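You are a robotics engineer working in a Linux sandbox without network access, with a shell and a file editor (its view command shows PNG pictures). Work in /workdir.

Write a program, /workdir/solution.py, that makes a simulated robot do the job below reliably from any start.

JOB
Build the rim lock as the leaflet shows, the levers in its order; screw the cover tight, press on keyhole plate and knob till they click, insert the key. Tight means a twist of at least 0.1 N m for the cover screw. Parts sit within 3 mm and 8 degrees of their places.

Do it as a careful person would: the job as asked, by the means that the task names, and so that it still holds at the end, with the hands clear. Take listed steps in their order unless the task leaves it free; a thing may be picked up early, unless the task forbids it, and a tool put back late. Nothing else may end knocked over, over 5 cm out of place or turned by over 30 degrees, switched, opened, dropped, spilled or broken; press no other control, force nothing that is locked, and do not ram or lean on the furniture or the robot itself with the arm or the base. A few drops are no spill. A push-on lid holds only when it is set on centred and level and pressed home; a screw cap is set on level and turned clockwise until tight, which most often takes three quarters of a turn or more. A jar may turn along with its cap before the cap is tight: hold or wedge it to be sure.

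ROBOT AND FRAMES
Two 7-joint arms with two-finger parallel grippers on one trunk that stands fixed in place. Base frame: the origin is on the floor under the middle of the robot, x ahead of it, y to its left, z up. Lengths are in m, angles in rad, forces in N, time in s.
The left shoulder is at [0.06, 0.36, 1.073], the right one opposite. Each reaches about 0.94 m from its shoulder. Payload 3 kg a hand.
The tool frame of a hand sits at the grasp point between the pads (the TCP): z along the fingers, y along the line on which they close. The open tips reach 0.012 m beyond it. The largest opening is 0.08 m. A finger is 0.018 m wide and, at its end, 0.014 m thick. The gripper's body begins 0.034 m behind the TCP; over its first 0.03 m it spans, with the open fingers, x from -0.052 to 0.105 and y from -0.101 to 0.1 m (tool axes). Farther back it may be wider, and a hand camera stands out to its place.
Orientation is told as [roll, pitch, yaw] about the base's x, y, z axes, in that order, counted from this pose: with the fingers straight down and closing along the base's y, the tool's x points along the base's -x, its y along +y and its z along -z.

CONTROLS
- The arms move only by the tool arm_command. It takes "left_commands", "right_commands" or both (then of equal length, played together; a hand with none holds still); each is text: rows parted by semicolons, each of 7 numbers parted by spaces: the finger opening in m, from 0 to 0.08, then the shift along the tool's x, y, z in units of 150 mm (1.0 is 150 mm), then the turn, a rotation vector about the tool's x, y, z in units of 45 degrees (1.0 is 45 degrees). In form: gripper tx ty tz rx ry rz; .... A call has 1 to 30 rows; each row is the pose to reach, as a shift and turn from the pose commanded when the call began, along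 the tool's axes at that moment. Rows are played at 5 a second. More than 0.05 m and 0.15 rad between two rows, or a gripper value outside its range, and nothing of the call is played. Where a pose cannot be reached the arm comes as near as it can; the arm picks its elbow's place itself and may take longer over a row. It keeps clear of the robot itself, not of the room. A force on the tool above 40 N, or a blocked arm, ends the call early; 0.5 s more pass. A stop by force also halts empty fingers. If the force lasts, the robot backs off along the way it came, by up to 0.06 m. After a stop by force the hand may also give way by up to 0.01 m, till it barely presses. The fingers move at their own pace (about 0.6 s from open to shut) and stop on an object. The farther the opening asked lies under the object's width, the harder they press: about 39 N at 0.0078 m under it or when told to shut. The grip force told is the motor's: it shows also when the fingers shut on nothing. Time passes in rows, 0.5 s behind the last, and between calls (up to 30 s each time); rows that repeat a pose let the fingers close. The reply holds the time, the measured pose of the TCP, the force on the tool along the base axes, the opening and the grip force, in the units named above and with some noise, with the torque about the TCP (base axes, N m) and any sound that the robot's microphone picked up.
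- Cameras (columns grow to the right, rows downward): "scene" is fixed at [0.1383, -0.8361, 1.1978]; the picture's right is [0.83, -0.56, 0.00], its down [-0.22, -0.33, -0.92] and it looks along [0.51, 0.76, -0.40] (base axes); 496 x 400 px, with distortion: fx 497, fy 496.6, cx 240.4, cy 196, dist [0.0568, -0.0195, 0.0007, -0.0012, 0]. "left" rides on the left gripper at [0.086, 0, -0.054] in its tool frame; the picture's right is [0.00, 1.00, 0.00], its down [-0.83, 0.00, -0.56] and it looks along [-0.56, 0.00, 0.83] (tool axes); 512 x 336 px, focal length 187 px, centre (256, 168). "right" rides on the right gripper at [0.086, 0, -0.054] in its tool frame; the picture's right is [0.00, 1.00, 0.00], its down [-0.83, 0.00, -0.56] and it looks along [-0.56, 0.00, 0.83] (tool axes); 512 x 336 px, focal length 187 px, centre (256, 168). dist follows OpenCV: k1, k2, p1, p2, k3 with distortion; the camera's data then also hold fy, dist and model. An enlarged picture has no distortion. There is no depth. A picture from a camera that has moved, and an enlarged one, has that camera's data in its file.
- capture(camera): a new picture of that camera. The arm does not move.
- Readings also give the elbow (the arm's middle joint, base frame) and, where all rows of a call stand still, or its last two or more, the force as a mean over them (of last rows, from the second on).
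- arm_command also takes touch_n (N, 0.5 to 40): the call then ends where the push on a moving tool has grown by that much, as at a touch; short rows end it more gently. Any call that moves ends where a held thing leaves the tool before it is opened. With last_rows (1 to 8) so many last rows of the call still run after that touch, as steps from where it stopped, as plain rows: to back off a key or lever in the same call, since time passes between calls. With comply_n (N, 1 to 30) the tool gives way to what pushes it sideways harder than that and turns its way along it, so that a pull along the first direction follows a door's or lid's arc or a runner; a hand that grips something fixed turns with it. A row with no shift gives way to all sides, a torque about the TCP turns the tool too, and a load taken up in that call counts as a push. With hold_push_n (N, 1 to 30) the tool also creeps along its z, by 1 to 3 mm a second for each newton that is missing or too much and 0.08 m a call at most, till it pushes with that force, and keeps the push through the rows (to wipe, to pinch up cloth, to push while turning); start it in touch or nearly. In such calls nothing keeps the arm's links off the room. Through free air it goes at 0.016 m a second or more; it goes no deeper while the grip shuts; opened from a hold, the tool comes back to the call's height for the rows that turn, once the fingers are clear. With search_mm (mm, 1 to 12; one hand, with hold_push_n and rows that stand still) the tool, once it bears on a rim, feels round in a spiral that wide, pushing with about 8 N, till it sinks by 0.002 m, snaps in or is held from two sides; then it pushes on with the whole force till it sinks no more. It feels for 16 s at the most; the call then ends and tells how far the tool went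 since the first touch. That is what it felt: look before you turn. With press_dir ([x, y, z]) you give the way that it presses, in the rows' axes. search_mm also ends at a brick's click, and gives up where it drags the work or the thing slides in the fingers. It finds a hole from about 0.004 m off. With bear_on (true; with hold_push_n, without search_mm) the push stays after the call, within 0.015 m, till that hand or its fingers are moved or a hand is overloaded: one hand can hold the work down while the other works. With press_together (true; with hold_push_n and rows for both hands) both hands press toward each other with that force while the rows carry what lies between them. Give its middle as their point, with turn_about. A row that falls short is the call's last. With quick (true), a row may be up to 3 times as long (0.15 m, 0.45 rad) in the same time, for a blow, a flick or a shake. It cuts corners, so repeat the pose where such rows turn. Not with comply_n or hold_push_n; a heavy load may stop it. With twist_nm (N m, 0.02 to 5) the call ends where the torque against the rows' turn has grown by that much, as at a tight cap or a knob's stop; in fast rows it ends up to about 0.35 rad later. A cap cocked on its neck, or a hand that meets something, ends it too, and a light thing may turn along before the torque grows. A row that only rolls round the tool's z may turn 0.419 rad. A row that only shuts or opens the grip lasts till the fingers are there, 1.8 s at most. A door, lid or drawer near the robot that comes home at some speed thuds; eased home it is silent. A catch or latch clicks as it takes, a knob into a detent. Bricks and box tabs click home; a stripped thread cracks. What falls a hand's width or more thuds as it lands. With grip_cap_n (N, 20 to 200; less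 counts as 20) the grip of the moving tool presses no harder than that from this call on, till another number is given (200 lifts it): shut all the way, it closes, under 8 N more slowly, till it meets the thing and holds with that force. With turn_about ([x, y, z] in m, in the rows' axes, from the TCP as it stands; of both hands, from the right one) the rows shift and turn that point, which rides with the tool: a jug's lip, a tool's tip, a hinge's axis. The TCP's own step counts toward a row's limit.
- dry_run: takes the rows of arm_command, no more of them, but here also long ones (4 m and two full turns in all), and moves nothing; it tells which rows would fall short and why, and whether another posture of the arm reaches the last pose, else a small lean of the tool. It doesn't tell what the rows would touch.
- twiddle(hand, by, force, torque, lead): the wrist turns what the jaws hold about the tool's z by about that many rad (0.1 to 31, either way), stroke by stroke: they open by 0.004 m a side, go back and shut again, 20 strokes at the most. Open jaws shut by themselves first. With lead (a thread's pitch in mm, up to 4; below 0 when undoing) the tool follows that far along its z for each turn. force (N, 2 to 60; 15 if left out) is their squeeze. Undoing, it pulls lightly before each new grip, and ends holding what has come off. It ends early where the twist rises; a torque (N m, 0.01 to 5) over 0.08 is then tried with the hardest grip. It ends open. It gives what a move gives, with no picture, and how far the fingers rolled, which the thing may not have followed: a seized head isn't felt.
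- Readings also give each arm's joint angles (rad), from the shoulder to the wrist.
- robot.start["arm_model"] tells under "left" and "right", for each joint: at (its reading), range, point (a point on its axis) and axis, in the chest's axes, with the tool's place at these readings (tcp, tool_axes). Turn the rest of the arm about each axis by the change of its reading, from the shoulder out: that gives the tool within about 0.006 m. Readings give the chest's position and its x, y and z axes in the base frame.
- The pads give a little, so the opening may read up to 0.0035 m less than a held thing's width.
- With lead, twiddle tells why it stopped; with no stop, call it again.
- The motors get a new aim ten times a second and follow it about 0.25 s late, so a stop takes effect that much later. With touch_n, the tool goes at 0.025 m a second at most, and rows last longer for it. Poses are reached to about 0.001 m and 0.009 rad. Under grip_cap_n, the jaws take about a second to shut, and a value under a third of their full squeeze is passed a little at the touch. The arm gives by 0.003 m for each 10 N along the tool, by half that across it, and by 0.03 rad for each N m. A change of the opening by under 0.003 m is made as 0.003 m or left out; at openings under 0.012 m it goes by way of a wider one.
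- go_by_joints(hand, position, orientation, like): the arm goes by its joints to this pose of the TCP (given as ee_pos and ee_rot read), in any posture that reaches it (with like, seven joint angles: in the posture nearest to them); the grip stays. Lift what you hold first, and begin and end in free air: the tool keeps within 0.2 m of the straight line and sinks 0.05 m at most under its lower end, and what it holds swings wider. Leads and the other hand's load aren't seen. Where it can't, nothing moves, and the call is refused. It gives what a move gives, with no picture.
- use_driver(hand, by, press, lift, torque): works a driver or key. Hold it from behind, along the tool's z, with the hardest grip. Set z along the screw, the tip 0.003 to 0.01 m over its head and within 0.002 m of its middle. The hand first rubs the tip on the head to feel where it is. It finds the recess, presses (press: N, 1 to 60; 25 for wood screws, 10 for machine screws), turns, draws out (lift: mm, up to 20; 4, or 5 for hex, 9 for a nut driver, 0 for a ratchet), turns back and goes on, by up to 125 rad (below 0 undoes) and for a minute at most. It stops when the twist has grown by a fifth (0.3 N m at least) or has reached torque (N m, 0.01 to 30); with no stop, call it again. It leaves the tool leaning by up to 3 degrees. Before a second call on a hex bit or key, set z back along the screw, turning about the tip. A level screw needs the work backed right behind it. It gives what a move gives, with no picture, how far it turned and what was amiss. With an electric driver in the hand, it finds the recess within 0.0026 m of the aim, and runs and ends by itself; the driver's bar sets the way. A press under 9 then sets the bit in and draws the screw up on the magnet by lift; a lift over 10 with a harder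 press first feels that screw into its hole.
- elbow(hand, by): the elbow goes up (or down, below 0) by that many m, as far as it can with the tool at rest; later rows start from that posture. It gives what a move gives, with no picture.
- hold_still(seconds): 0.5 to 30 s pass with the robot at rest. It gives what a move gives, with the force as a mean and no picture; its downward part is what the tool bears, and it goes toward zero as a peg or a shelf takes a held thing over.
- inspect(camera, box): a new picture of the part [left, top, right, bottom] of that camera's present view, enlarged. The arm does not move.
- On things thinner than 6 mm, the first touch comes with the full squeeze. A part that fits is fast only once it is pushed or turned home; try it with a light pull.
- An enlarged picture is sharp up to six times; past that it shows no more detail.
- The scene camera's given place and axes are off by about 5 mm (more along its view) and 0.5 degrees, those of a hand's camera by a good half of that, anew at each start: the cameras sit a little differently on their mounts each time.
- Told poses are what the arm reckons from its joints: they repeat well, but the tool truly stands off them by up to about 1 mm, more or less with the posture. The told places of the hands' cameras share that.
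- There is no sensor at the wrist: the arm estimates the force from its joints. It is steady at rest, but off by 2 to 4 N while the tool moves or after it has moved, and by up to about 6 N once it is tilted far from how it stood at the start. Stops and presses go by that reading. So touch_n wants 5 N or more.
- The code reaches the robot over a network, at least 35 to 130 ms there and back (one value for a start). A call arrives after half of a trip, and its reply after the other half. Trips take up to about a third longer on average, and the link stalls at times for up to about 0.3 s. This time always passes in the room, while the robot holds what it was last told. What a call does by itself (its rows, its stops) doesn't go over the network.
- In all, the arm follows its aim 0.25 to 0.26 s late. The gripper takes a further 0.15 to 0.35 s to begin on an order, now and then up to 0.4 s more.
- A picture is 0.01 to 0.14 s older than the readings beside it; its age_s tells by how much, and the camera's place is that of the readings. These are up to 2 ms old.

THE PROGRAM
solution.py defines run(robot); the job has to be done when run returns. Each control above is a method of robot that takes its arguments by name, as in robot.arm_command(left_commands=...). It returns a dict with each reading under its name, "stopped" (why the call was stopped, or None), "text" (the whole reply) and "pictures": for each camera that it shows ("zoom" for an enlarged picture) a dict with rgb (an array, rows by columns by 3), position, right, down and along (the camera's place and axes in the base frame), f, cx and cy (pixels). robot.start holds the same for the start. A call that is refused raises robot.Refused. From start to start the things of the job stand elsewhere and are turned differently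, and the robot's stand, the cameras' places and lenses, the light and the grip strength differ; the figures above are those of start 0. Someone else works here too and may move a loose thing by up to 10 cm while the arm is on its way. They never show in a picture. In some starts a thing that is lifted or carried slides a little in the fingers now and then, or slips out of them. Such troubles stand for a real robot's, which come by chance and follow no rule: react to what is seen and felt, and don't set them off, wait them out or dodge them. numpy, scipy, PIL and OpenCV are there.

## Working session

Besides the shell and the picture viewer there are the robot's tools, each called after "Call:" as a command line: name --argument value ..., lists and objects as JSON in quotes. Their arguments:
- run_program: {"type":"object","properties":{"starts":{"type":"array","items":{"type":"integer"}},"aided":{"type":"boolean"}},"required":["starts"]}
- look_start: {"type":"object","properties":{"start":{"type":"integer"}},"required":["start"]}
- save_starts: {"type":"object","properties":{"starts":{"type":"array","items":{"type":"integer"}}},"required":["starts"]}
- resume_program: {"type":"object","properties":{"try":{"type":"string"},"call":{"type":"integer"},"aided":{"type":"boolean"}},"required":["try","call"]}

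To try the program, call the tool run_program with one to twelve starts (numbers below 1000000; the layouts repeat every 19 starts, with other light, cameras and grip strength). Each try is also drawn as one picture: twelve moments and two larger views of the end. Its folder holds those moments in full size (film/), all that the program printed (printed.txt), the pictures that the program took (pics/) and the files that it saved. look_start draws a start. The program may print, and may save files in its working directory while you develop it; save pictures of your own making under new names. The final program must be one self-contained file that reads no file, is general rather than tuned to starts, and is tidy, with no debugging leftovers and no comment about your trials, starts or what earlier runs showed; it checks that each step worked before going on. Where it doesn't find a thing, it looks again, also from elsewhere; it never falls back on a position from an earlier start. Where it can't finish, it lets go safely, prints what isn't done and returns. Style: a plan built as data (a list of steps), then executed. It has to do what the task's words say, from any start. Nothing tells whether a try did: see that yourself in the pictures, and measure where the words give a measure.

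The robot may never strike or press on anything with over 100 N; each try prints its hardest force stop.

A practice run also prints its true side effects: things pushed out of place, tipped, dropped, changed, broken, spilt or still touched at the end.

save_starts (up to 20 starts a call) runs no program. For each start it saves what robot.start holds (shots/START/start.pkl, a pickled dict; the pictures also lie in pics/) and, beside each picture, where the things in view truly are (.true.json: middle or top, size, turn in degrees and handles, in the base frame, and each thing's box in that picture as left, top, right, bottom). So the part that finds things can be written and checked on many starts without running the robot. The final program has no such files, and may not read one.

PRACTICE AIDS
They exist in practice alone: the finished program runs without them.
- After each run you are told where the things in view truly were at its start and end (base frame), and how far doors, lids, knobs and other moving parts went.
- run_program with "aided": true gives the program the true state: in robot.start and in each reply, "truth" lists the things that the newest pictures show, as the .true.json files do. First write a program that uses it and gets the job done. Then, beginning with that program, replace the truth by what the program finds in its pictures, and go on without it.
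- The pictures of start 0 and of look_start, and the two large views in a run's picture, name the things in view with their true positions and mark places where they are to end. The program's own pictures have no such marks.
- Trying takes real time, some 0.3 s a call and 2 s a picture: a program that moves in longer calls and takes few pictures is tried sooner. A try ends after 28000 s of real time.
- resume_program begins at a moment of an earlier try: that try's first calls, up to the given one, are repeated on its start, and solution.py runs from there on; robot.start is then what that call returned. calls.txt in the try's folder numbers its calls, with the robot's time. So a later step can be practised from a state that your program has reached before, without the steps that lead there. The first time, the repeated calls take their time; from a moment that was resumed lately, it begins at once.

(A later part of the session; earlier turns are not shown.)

View /workdir/w/m_scene.png

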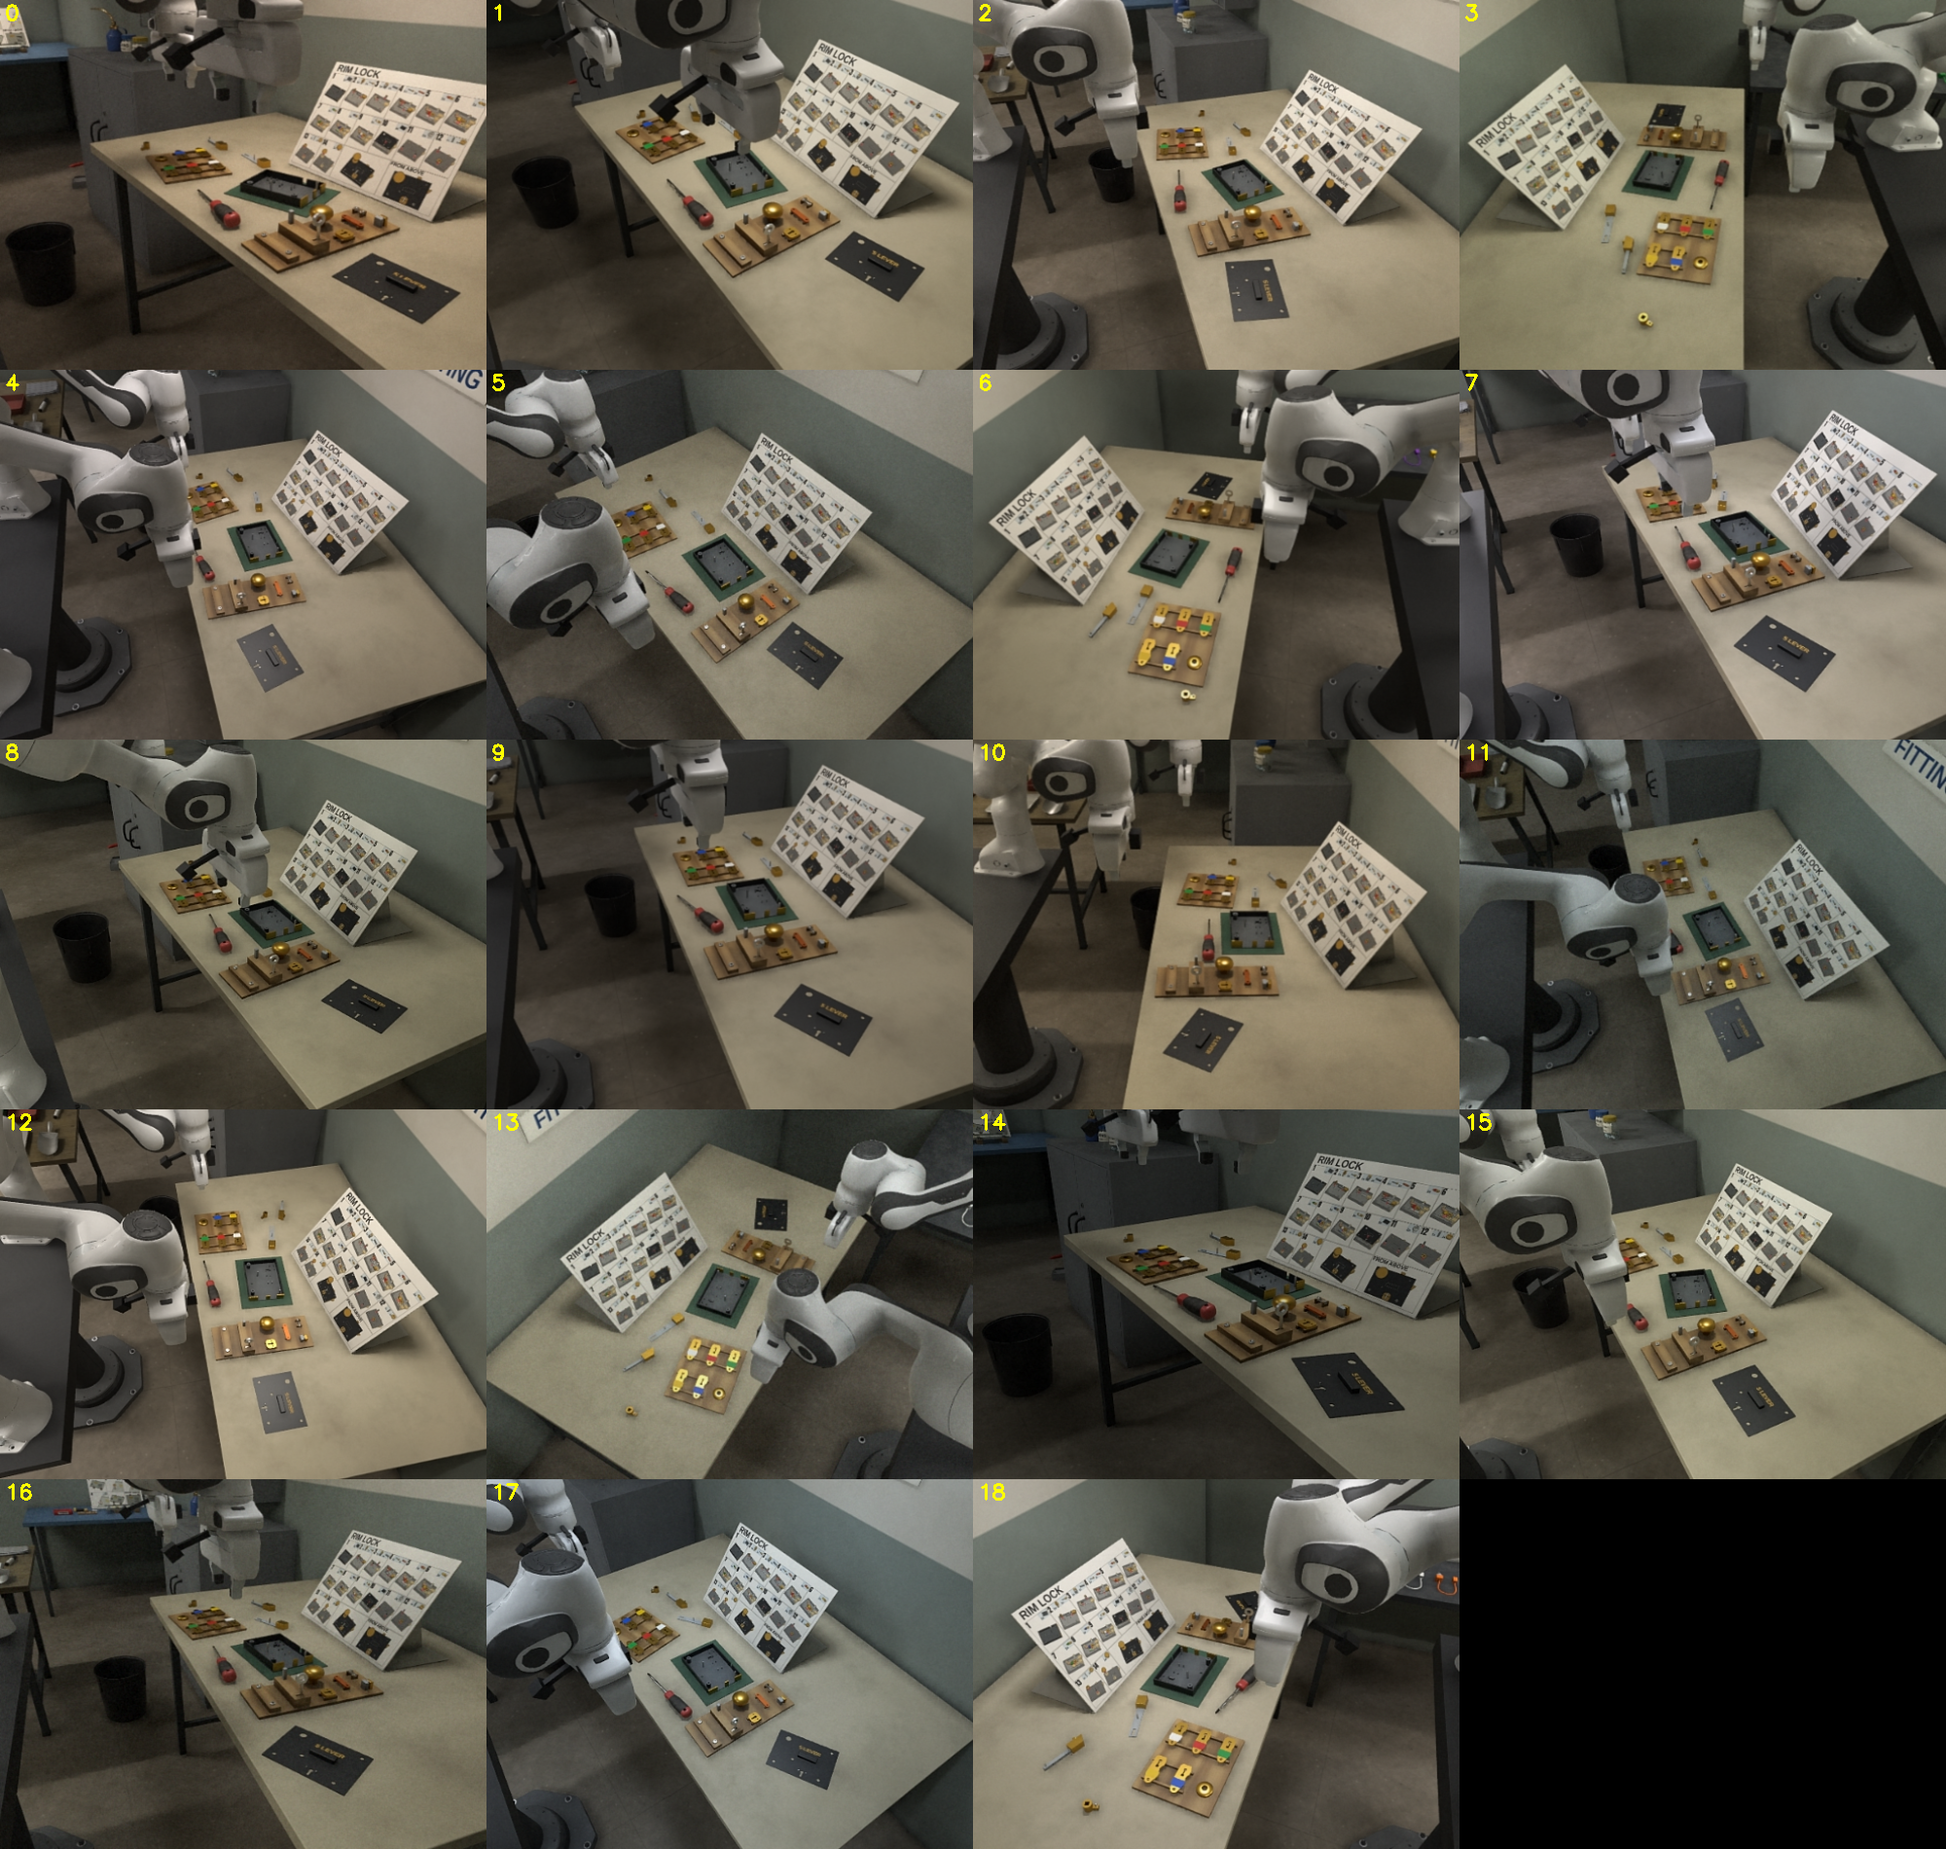

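View /workdir/w/m_right.png

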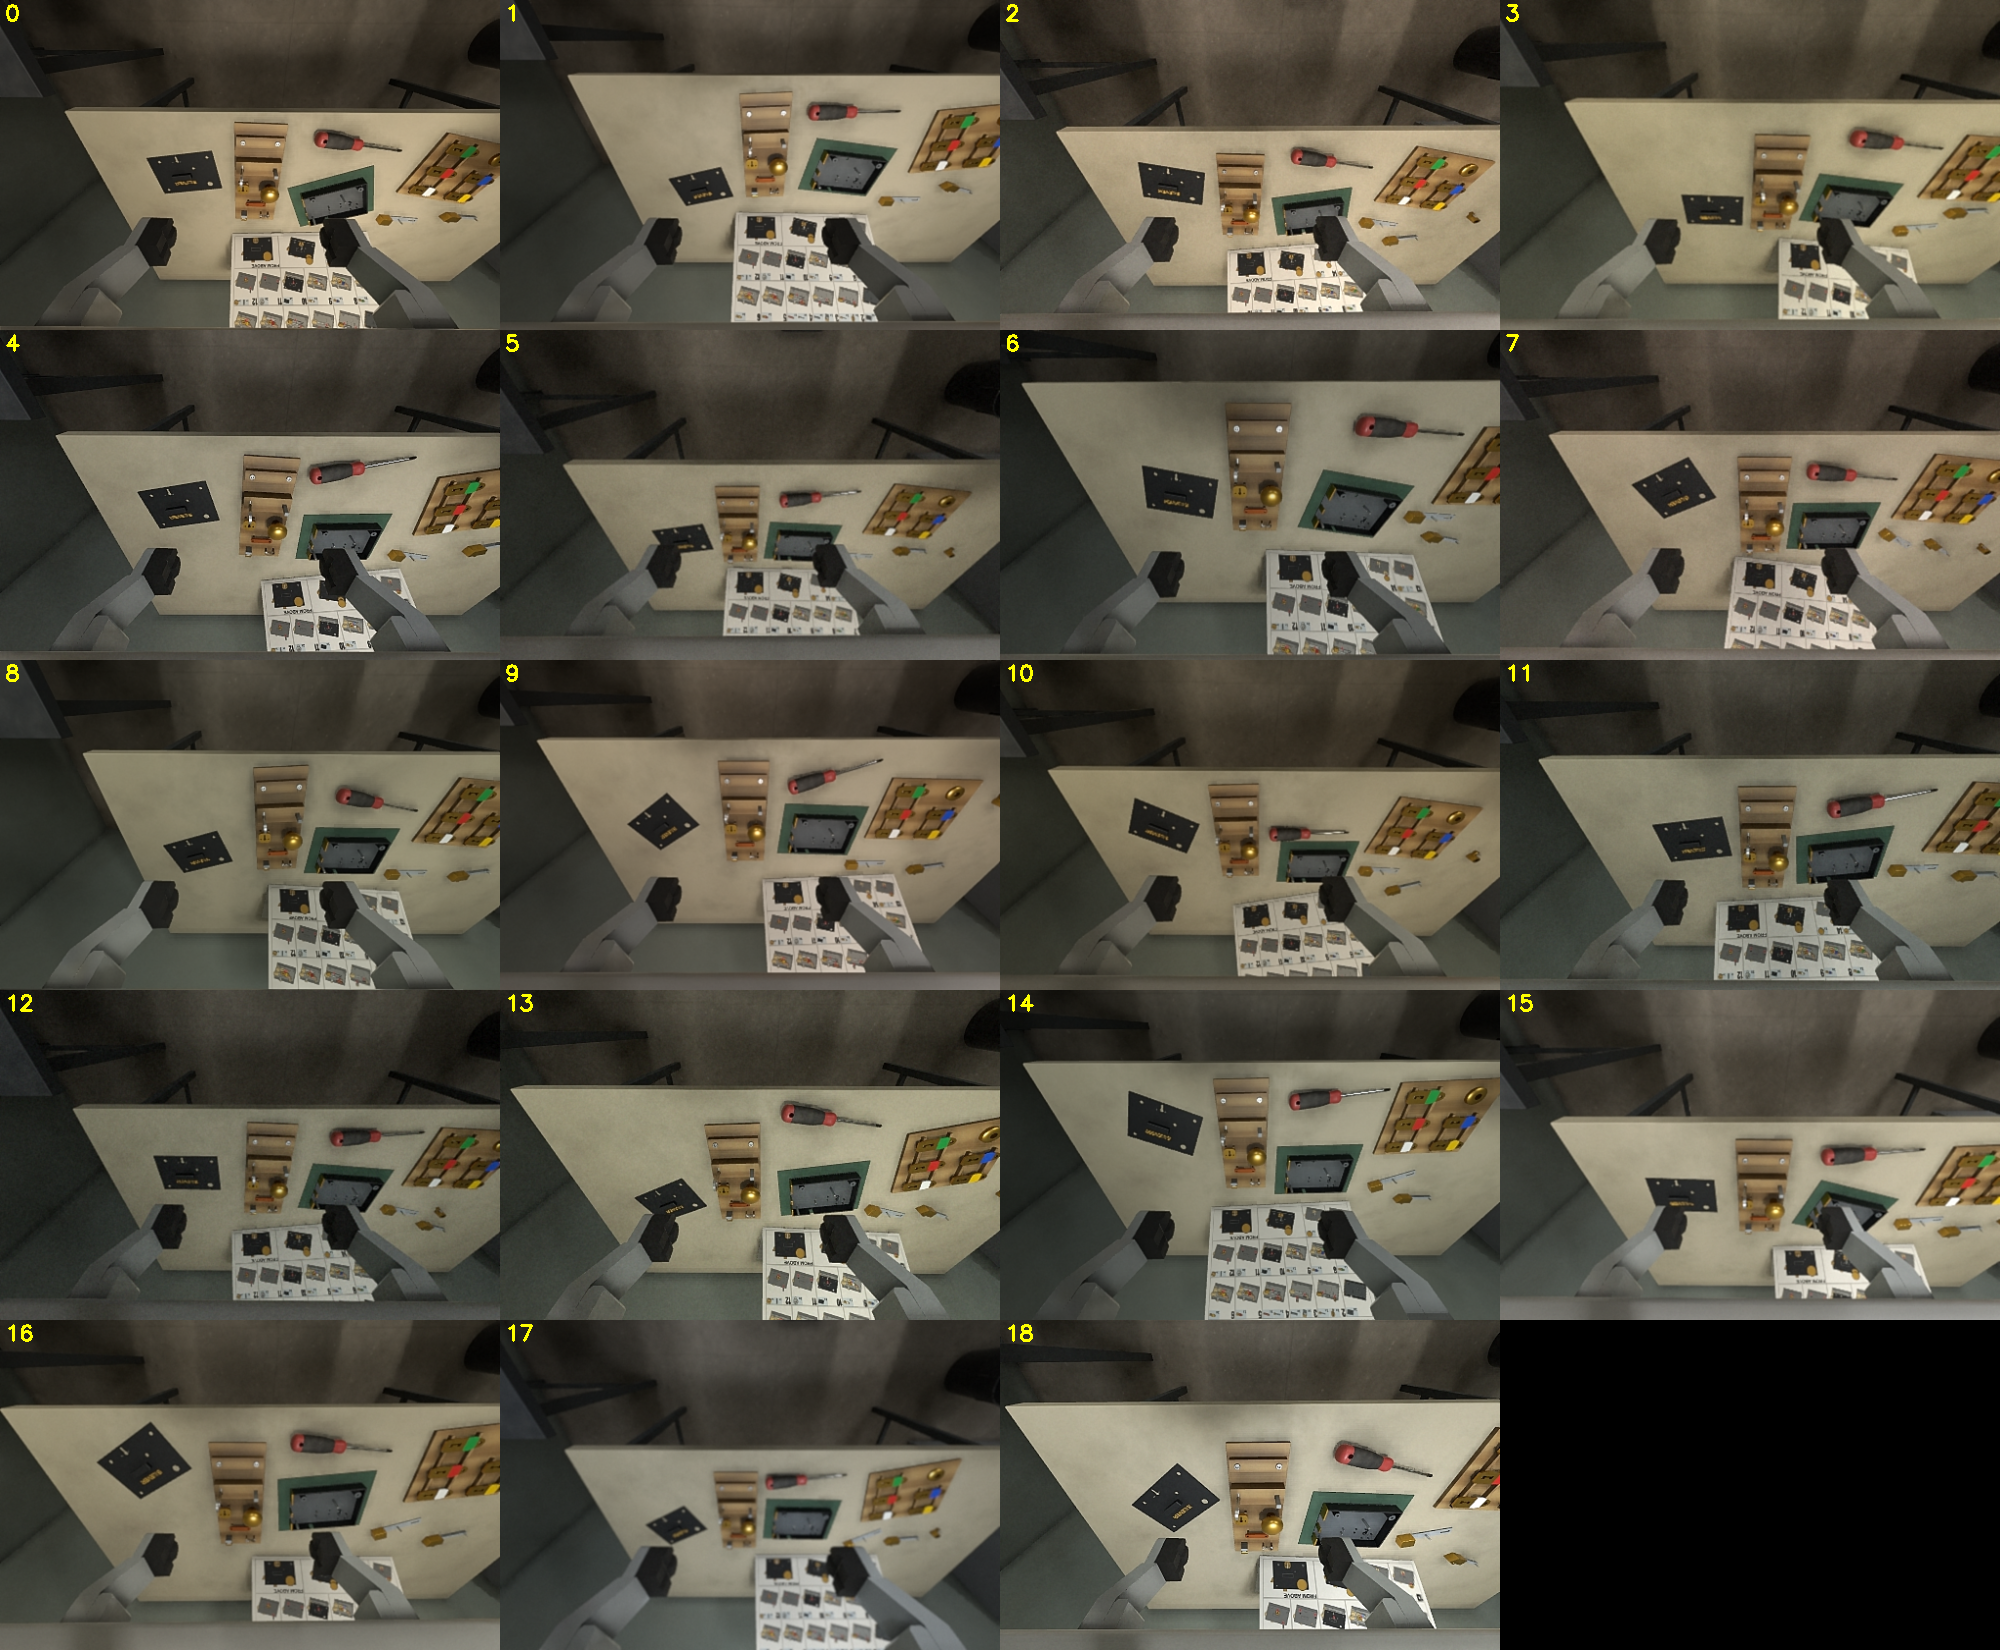

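```bash
cd /workdir; cat > w/lib0.py <<'E'
import numpy as np, cv2, pickle, time
from scipy.spatial.transform import Rotation as Rot
R0 = np.diag([-1.0, 1.0, -1.0])
def rot_of(rpy): return Rot.from_euler('xyz', rpy).as_matrix() @ R0
def rpy_of(R): return Rot.from_matrix(R @ R0).as_euler('xyz')
class B:
    def __init__(s, robot):
        s.r = robot; s.last = robot.start
        s.cmd = {h: (np.array(s.last[h+'_ee_pos']), rot_of(s.last[h+'_ee_rot'])) for h in ('left','right')}
        s.g = {h: 0.08 for h in ('left','right')}
        s.n=0
    def pose(s,h): return np.array(s.last[h+'_ee_pos']), rot_of(s.last[h+'_ee_rot'])
    def go(s,h,p,R,g=None,step=0.04,hold=1,**kw):
        if g is not None: s.g[h]=g
        p0,Rc=s.cmd[h]; p=np.array(p,float)
        d=Rc.T@(p-p0); rv=Rot.from_matrix(Rc.T@R).as_rotvec()
        n=max(1,int(np.ceil(max(np.linalg.norm(d)/step,np.linalg.norm(rv)/0.13))))
        rows=['%.4f '%s.g[h]+' '.join('%.5f'%v for v in np.r_[d*f/0.15,rv*f/(np.pi/4)]) for f in list(np.arange(1,n+1)/n)+[1]*hold]
        s.last=s.r.arm_command(**{h+'_commands':';'.join(rows)},**kw)
        s.cmd[h]=(p,R)
        pm,Rm=s.pose(h)
        print(h,'go',p.round(4),'err',((pm-p)*1000).round(1),np.degrees(Rot.from_matrix(Rm@R.T).as_rotvec()).round(2),s.last['stopped'])
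        if s.last['stopped']: s.cmd[h]=(pm,Rm)
        return s.last
    def save(s,name,pic):
        cv2.imwrite(name+'.png',pic['rgb'][:,:,::-1]); pickle.dump(pic,open(name+'.pkl','wb'))
    def cap(s,c,name):
        r=s.r.capture(camera=c); s.save(name,r['pictures'][c]); return r
    def zoom(s,c,box,name):
        r=s.r.inspect(camera=c,box=[int(b) for b in box]); s.save(name,r['pictures']['zoom']); return r
E
cat w/lib0.py > solution.py; cat >> solution.py <<'E'
def run(robot):
    b=B(robot)
    print([a for a in dir(robot) if not a.startswith('_')])
    r=b.zoom('scene',[290,50,496,240],'z_scene'); print(r['text']); print({k:(v.shape if k=='rgb' else v) for k,v in r['pictures']['zoom'].items()})
    r=b.go('left',[0.55,0.35,1.05],rot_of([0,0,0])); print(r['text']); print(r.keys(), r['pictures'].keys())
    r=b.go('right',[0.72,-0.1,1.05],rot_of([0,-0.6,0])); print(r['text'])
    r=b.cap('right','c1'); print(r['text'])
    for i,x in enumerate([96,196,296]):
        for j,y in enumerate([20,100,180]):
            r=b.zoom('right',[x,y,x+120,y+90],f'z_{i}{j}')
    print({k:(v.shape if k=='rgb' else v) for k,v in r['pictures']['zoom'].items()})
    print(r['text'])
E
```

```text
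(no output)
```

Call:
run_program --starts '[0]'

```text
start 0: the program ran to its end; ended at 5 s after 13 calls; force stops 0; side effects: none; picture: runs/002_start0/film.png
truly, at the start (base frame, m): rim lock case middle [0.783, -0.074, 0.758], turned -69.0 degrees; dead bolt middle [0.858, 0.135, 0.75], turned -96.0 degrees; red lever middle [0.678, 0.149, 0.757], turned -101.0 degrees; yellow lever middle [0.755, 0.239, 0.757], turned -101.0 degrees; green lever middle [0.621, 0.16, 0.757], turned -101.0 degrees; blue lever middle [0.698, 0.251, 0.757], turned -101.0 degrees; white lever middle [0.735, 0.137, 0.757], turned -101.0 degrees; bevelled latch middle [0.845, 0.304, 0.749], turned -95.0 degrees; brass follower middle [0.657, 0.389, 0.75], turned -71.0 degrees; latch spring middle [0.83, -0.258, 0.759], turned -92.0 degrees; copper link middle [0.785, -0.282, 0.758], turned -92.0 degrees; snib slide middle [0.828, -0.314, 0.758], turned -92.0 degrees; black lock cover middle [0.698, -0.454, 0.746], turned -82.0 degrees; square spindle middle [0.664, -0.242, 0.773], turned -92.0 degrees; brass rose middle [0.646, 0.261, 0.752], turned -101.0 degrees; long door key middle [0.664, -0.315, 0.786], turned -92.0 degrees
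truly, at the end (base frame, m): rim lock case middle [0.783, -0.074, 0.758], turned -69.0 degrees; dead bolt middle [0.858, 0.135, 0.75], turned -96.0 degrees; red lever middle [0.678, 0.149, 0.757], turned -101.0 degrees; yellow lever middle [0.755, 0.239, 0.757], turned -101.0 degrees; green lever middle [0.621, 0.16, 0.757], turned -101.0 degrees; blue lever middle [0.698, 0.251, 0.757], turned -101.0 degrees; white lever middle [0.735, 0.137, 0.757], turned -101.0 degrees; bevelled latch middle [0.845, 0.304, 0.749], turned -95.0 degrees; brass follower middle [0.657, 0.389, 0.75], turned -71.0 degrees; latch spring middle [0.83, -0.258, 0.759], turned -92.0 degrees; copper link middle [0.785, -0.282, 0.758], turned -92.0 degrees; snib slide middle [0.828, -0.314, 0.758], turned -92.0 degrees; black lock cover middle [0.698, -0.454, 0.746], turned -82.0 degrees; square spindle middle [0.664, -0.242, 0.773], turned -92.0 degrees; brass rose middle [0.646, 0.261, 0.752], turned -101.0 degrees; long door key middle [0.664, -0.315, 0.786], turned -92.0 degrees
34.1, 'cx': -36.6, 'cy': 302.7, 'age_s': 0.102, 'rgb': (394, 496, 3)}
left go [0.55 0.35 1.05] err [-0.1  0.1  0.1] [0. 0. 0.] None
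t: 2.0
left_ee_pos: [0.5499, 0.3501, 1.0501]
left_ee_rot: [0.0, 0.0, 0.0]
left_wrist_force: [-0.2, -1.0, 1.2]
left_moment: [0.13, -0.13, -0.09]
left_gripper_width: 0.0801
left_grasp_force: 0.1
left_joint angles: [0.031, -0.147, -0.012, 2.295, -0.002, 0.993, 0.019]
left_elbow: [0.0949, 0.36, 1.3982]
right_ee_pos: [0.5109, -0.2981, 1.0478]
right_ee_rot: [0.0, 0.0, 0.0]
right_wrist_force: [0.1, 1.0, -0.1]
right_moment: [-0.37, 0.11, 0.17]
right_gripper_width: 0.0801
right_grasp_force: 0.1
right_joint angles: [0.051, -0.25, 0.082, 2.409, 0.024, 0.983, 0.117]
right_elbow: [0.061, -0.3529, 1.4]
left joints allow a turn about the tool's z of: [3.665, -2.094]
chest position: [0.0, -0.0001, 1.0729]
chest axes: [[1.0, 0.0002, 0.0], [-0.0002, 1.0, 0.0], [0.0, 0.0, 1.0]]
dict_keys(['stopped', 'text', 't', 'left_ee_pos', 'left_ee_rot', 'left_wrist_force', 'left_moment', 'left_gripper_width', 'left_grasp_force', 'left_joint angles', 'left_elbow', 'right_ee_pos', 'right_ee_rot', 'right_wrist_force', 'right_moment', 'right_gripper_width', 'right_grasp_force', 'right_joint angles', 'right_elbow', "left joints allow a turn about the tool's z of", 'chest position', 'chest axes', 'pictures']) dict_keys([])
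right go [ 0.72 -0.1   1.05] err [ 0.3  0.4 -0.1] [-0.    0.29  0.29] None
t: 4.4
left_ee_pos: [0.55, 0.3505, 1.05]
left_ee_rot: [0.0, 0.0, 0.0]
left_wrist_force: [0.3, -1.6, 0.7]
left_moment: [0.19, -0.02, -0.05]
left_gripper_width: 0.0801
left_grasp_force: 0.0
left_joint angles: [0.031, -0.147, -0.012, 2.295, -0.002, 0.993, 0.021]
left_elbow: [0.0949, 0.36, 1.3982]
right_ee_pos: [0.7203, -0.0996, 1.0499]
right_ee_rot: [0.0, -0.595, 0.005]
right_wrist_force: [-0.4, 0.7, 1.4]
right_moment: [-0.25, -0.06, 0.1]
right_gripper_width: 0.0801
right_grasp_force: 0.1
right_joint angles: [0.244, 0.311, 0.143, 1.897, -0.606, 0.442, 0.852]
right_elbow: [0.2259, -0.3058, 1.349]
right joints allow a turn about the tool's z of: [2.269, -4.712]
chest position: [0.0001, -0.0001, 1.0729]
chest axes: [[1.0, 0.0001, 0.0], [-0.0001, 1.0, 0.0], [0.0, 0.0, 1.0]]
taken
{'position': array([ 0.618 , -0.1001,  1.0458]), 'right': array([-0.0037,  1.    ,  0.    ]), 'down': array([0.3685, 0.0014, 0.9297]), 'along': array([ 0.9297,  0.0034, -0.3685]), 'f': 697.1, 'cx': -117.3, 'cy': -44.8, 'age_s': 0.037, 'rgb': (336, 512, 3)}
3.73 times; it has an f, cx and cy of its own
```

```bash
cd /workdir; ls runs/002_start0 runs/002_start0/pics; head -c 1200 runs/002_start0/printed.txt; cat runs/002_start0/calls.txt
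```

```text
runs/002_start0:
c1.pkl
c1.png
calls.txt
film
film.png
pics
printed.txt
solution.py
z_00.pkl
z_00.png
z_01.pkl
z_01.png
z_02.pkl
z_02.png
z_10.pkl
z_10.png
z_11.pkl
z_11.png
z_12.pkl
z_12.png
z_20.pkl
z_20.png
z_21.pkl
z_21.png
z_22.pkl
z_22.png
z_scene.pkl
z_scene.png

runs/002_start0/pics:
000_left.json
000_left.png
000_right.json
000_right.png
000_scene.json
000_scene.png
001_zoom.json
001_zoom.png
004_right.json
004_right.png
005_zoom.json
005_zoom.png
006_zoom.json
006_zoom.png
007_zoom.json
007_zoom.png
008_zoom.json
008_zoom.png
009_zoom.json
009_zoom.png
010_zoom.json
010_zoom.png
011_zoom.json
011_zoom.png
012_zoom.json
012_zoom.png
013_zoom.json
013_zoom.png
['Refused', 'start']
2.08 times; it has an f, cx and cy of its own
{'position': array([ 0.1383, -0.8361,  1.1978]), 'right': array([ 0.8296, -0.5583,  0.    ]), 'down': array([-0.2209, -0.3282, -0.9184]), 'along': array([ 0.5128,  0.7619, -0.3957]), 'f': 1034.1, 'cx': -36.6, 'cy': 302.7, 'age_s': 0.102, 'rgb': (394, 496, 3)}
left go [0.55 0.35 1.05] err [-0.1  0.1  0.1] [0. 0. 0.] None
t: 2.0
left_ee_pos: [0.5499, 0.3501, 1.0501]
left_ee_rot: [0.0, 0.0, 0.0]
left_wrist_force: [-0.2, -1.0, 1.2]
left_moment: [0.13, -0.13, -0.09]
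left_gripper_width: 0.0801
left_grasp_force: 0.1
left_joint angles: [0.031, -0.147, -0.012, 2.295, -0.002, 0.993, 0.019]
left_elbow: [0.0949, 0.36, 1.3982]
right_ee_pos: [0.5109, -0.2981, 1.0478]
right_ee_rot: [0.0, 0.0, 0.0]
right_wrist_force: [0.1, 1.0, -0.1]
right_moment: [-0.37, 0.11, 0.17]
right_gripper_width: 0.0801
right_grasp_force: 0.1
right_joint angles: [0.051, -0.25, 0.082, 2.409, 0.024, 0.983, 0.117]
right_elbow: [0.061, -0.3529, 1.4]
left joints allow a turn about the tool's z of: [3.665, -2.094]
chest position: [0.0, -0.0001, 1.0729]
chest axes: [[1.0, 0.0002, 0.0], [-0.0002, 1.0, 0.0], [0.0, 0.0, 1.0]]
dict_keys(['stopped', 'text', 't', 'left_1 0.0 s inspect
2 2.0 s arm_command
3 4.4 s arm_command
4 4.4 s capture
5 4.5 s inspect
6 4.5 s inspect
7 4.6 s inspect
8 4.6 s inspect
9 4.7 s inspect
10 4.7 s inspect
11 4.8 s inspect
12 4.8 s inspect
13 4.9 s inspect
```

View /workdir/runs/002_start0/c1.png

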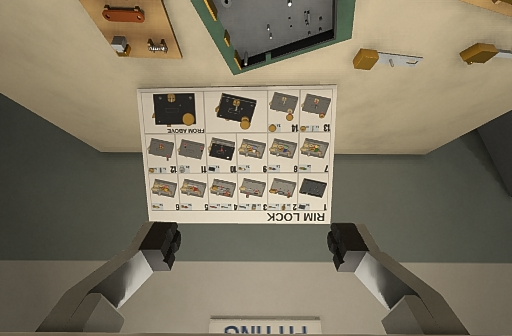

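View /workdir/runs/002_start0/film.png

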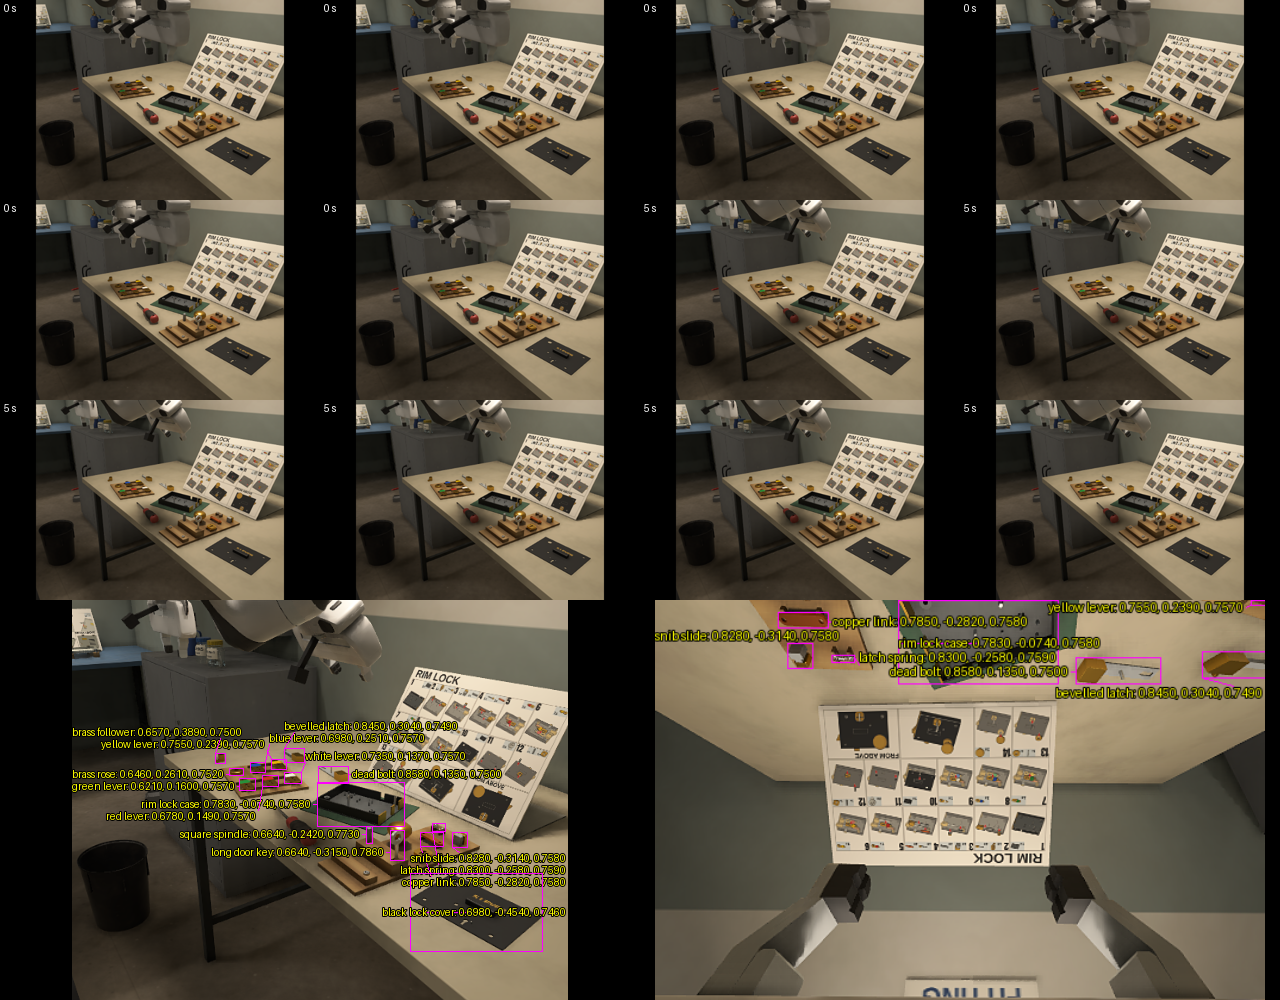

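```bash
cd /workdir; cat >> w/lib0.py <<'E'
def tile(b,c,box,name):
    """stitch 6x zooms over box into one virtual picture"""
    x0,y0,x1,y1=box; out=None
    ys=list(range(y0,y1,54)); xs=list(range(x0,x1,83))
    for y in ys:
        for x in xs:
            xx=min(x,512-85); yy=min(y,336-56)
            p=b.r.inspect(camera=c,box=[xx,yy,xx+85,yy+56])['pictures']['zoom']
            if out is None:
                F=186.7*6; out=dict(p); out['f']=F; out['cx']=(256-x0)*6; out['cy']=(168-y0)*6
                out['rgb']=np.zeros(((y1-y0)*6,(x1-x0)*6,3),np.uint8)
            k=F/p['f']; M=np.array([[k,0,out['cx']-k*p['cx']+0.5*k-0.5],[0,k,out['cy']-k*p['cy']+0.5*k-0.5]])
            sz=out['rgb'].shape[1::-1]
            w=cv2.warpAffine(p['rgb'],M,sz,flags=cv2.INTER_CUBIC,borderMode=cv2.BORDER_REPLICATE); m=cv2.warpAffine(np.ones(p['rgb'].shape[:2],np.uint8),M,sz,flags=cv2.INTER_NEAREST)
            out['rgb'][m>0]=w[m>0]
    b.save(name,out); return out
E
cat w/lib0.py > solution.py; cat >> solution.py <<'E'
def run(robot):
    b=B(robot)
    r=b.go('left',[0.55,0.35,1.05],rot_of([0,0,0]))
    r=b.go('right',[0.72,-0.1,1.05],rot_of([0,-0.4,0]))
    r=b.go('right',[0.88,-0.13,1.02],rot_of([0,-0.4,0]))
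    r=b.cap('right','c1')
    tile(b,'right',[90,60,422,276],'leaf')
E
```

```text
(no output)
```

Call:
run_program --starts '[0]'

```text
start 0: the program ran to its end; ended at 9 s after 20 calls; force stops 0; side effects: none; picture: runs/003_start0/film.png
truly, at the start (base frame, m): rim lock case middle [0.783, -0.074, 0.758], turned -69.0 degrees; dead bolt middle [0.858, 0.135, 0.75], turned -96.0 degrees; red lever middle [0.678, 0.149, 0.757], turned -101.0 degrees; yellow lever middle [0.755, 0.239, 0.757], turned -101.0 degrees; green lever middle [0.621, 0.16, 0.757], turned -101.0 degrees; blue lever middle [0.698, 0.251, 0.757], turned -101.0 degrees; white lever middle [0.735, 0.137, 0.757], turned -101.0 degrees; bevelled latch middle [0.845, 0.304, 0.749], turned -95.0 degrees; brass follower middle [0.657, 0.389, 0.75], turned -71.0 degrees; latch spring middle [0.83, -0.258, 0.759], turned -92.0 degrees; copper link middle [0.785, -0.282, 0.758], turned -92.0 degrees; snib slide middle [0.828, -0.314, 0.758], turned -92.0 degrees; black lock cover middle [0.698, -0.454, 0.746], turned -82.0 degrees; square spindle middle [0.664, -0.242, 0.773], turned -92.0 degrees; brass rose middle [0.646, 0.261, 0.752], turned -101.0 degrees; long door key middle [0.664, -0.315, 0.786], turned -92.0 degrees
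truly, at the end (base frame, m): rim lock case middle [0.783, -0.074, 0.758], turned -69.0 degrees; dead bolt middle [0.858, 0.135, 0.75], turned -96.0 degrees; red lever middle [0.678, 0.149, 0.757], turned -101.0 degrees; yellow lever middle [0.755, 0.239, 0.757], turned -101.0 degrees; green lever middle [0.621, 0.16, 0.757], turned -101.0 degrees; blue lever middle [0.698, 0.251, 0.757], turned -101.0 degrees; white lever middle [0.735, 0.137, 0.757], turned -101.0 degrees; bevelled latch middle [0.845, 0.304, 0.749], turned -95.0 degrees; brass follower middle [0.657, 0.389, 0.75], turned -71.0 degrees; latch spring middle [0.83, -0.258, 0.759], turned -92.0 degrees; copper link middle [0.785, -0.282, 0.758], turned -92.0 degrees; snib slide middle [0.828, -0.314, 0.758], turned -92.0 degrees; black lock cover middle [0.698, -0.454, 0.746], turned -82.0 degrees; square spindle middle [0.664, -0.242, 0.773], turned -92.0 degrees; brass rose middle [0.646, 0.261, 0.752], turned -101.0 degrees; long door key middle [0.664, -0.315, 0.786], turned -92.0 degrees
left go [0.55 0.35 1.05] err [-0.5  0.   0. ] [0. 0. 0.] None
right go [ 0.72 -0.1   1.05] err [-0.1  0.5 -0.2] [ 0.11  0.23 -0.07] None
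right go [ 0.88 -0.13  1.02] err [ 0.  -0.1 -0.2] [ 0.11  0.23 -0.18] None
```

```bash
cd /workdir; python3 -c "
import cv2
im=cv2.imread('runs/003_start0/leaf.png'); cv2.imwrite('w/v.png',im[::-1,::-1]); print(im.shape)"
```

```text
(1296, 1992, 3)
```

View /workdir/w/v.png

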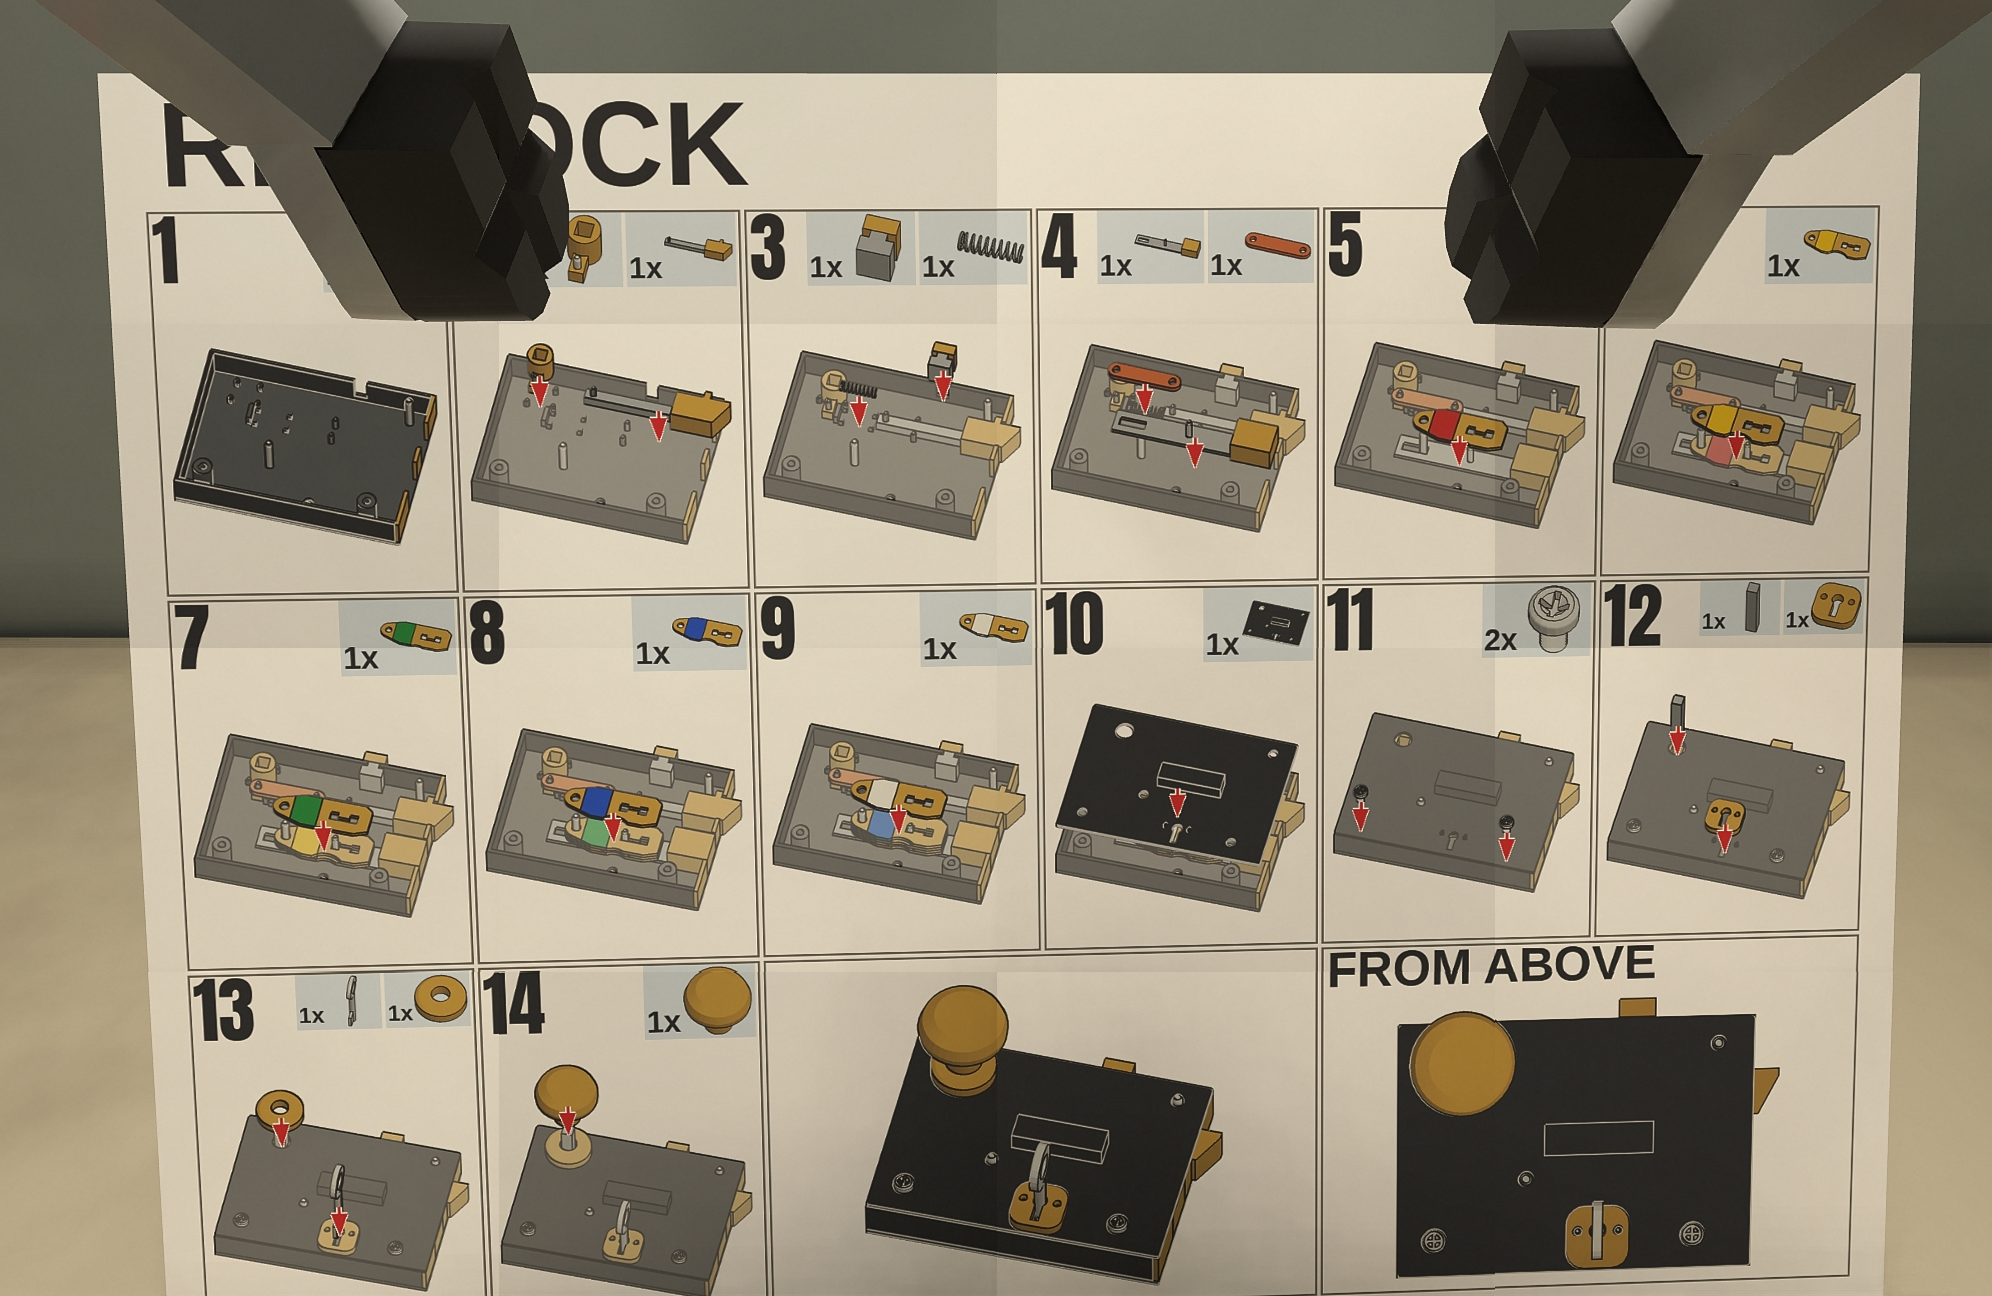

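```bash
cd /workdir; cat >> w/lib0.py <<'E'
CAMP=np.array([0.086,0,-0.054])
def proj(p,X):
    d=np.atleast_2d(X)-p['position']; z=d@p['along']
    return np.c_[p['cx']+p['f']*(d@p['right'])/z,p['cy']+p['f']*(d@p['down'])/z]
def view(b,h,cam,rpy):
    R=rot_of(rpy); b.go(h,np.array(cam)-R@CAMP,R,hold=3)
def shoot(b,h,X,half,name):
    r=b.r.capture(camera=h); p=r['pictures'][h]
    X=np.array(X); C=np.array([[i,j,k] for i in(-1,1) for j in(-1,1) for k in(-1,1)])*half+X
    u=proj(p,C); lo=np.maximum(u.min(0),0).astype(int); hi=np.minimum(u.max(0),[512,336]).astype(int)
    o=tile(b,h,[lo[0],lo[1],hi[0],hi[1]],name)
    o['ee']=b.pose(h); o['q']=b.last[h+'_joint angles']; o['wide']=p; b.save(name,o)
E
cat w/lib0.py > solution.py; cat >> solution.py <<'E'
def run(robot):
    b=B(robot)
    b.go('left',[0.55,0.35,1.05],rot_of([0,0,0]))
    c=np.array([0.783,-0.074,0.758]); a=np.radians(21)
    view(b,'right',c+[0,0,0.2],[0,0.3,a]); view(b,'right',c+[0,0,0.14],[0,0.3,a]); shoot(b,'right',c,[0.08,0.09,0.01],'case_top')
    for i,a in enumerate([21,-69,111,-140]):
        a=np.radians(a)
        if i==3: view(b,'right',c+[0,0,0.2],[0,0,0])
        view(b,'right',c+[-0.09*np.cos(a),-0.09*np.sin(a),0.15],[0,0,a]); shoot(b,'right',c,[0.08,0.09,0.01],f'case_{i}')
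    view(b,'right',c+[-0.05,0,0.2],[0,0,0])
    c=np.array([0.79,-0.28,0.758]);
    view(b,'right',c+[0,0,0.15],[0,0.2,0]); shoot(b,'right',c,[0.06,0.06,0.01],'rackB_top')
    c=np.array([0.66,-0.28,0.758]);
    view(b,'right',c+[0,0,0.18],[0,0.2,0]); shoot(b,'right',c,[0.09,0.06,0.01],'rackA_top')
    c=np.array([0.72,-0.28,0.768]);
    view(b,'right',c+[0,-0.13,0.13],[0,0,1.57]); shoot(b,'right',c,[0.14,0.06,0.03],'rack_side')
    c=np.array([0.698,-0.454,0.746]);
    view(b,'right',c+[0,0,0.2],[0,0.2,0.1]);view(b,'right',c+[0,0,0.14],[0,0.2,0.1]); shoot(b,'right',c,[0.07,0.09,0.01],'cover_top')
    b.go('right',[0.55,-0.35,1.05],rot_of([0,0,0]))
    c=np.array([0.69,0.2,0.757]);
    view(b,'left',c+[0,0,0.15],[0,0.3,-0.19]); shoot(b,'left',c,[0.09,0.11,0.01],'tray_top')
    view(b,'left',c+[0,0.12,0.12],[0,0,-1.76]); shoot(b,'left',c,[0.09,0.11,0.01],'tray_side')
    c=np.array([0.85,0.22,0.75]);
    view(b,'left',c+[0,0,0.15],[0,0.3,0]); shoot(b,'left',c,[0.03,0.15,0.01],'bolts_top')
    view(b,'left',c+[-0.12,0,0.1],[0,0,0]); shoot(b,'left',c,[0.03,0.15,0.01],'bolts_side')
    c=np.array([0.657,0.389,0.75]);
    view(b,'left',c+[0,0,0.12],[0,0,0]); shoot(b,'left',c,[0.02,0.02,0.01],'fol_top')
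    view(b,'left',c+[-0.09,0,0.08],[0,0,0]); shoot(b,'left',c,[0.02,0.02,0.01],'fol_side')
E
```

```text
(no output)
```

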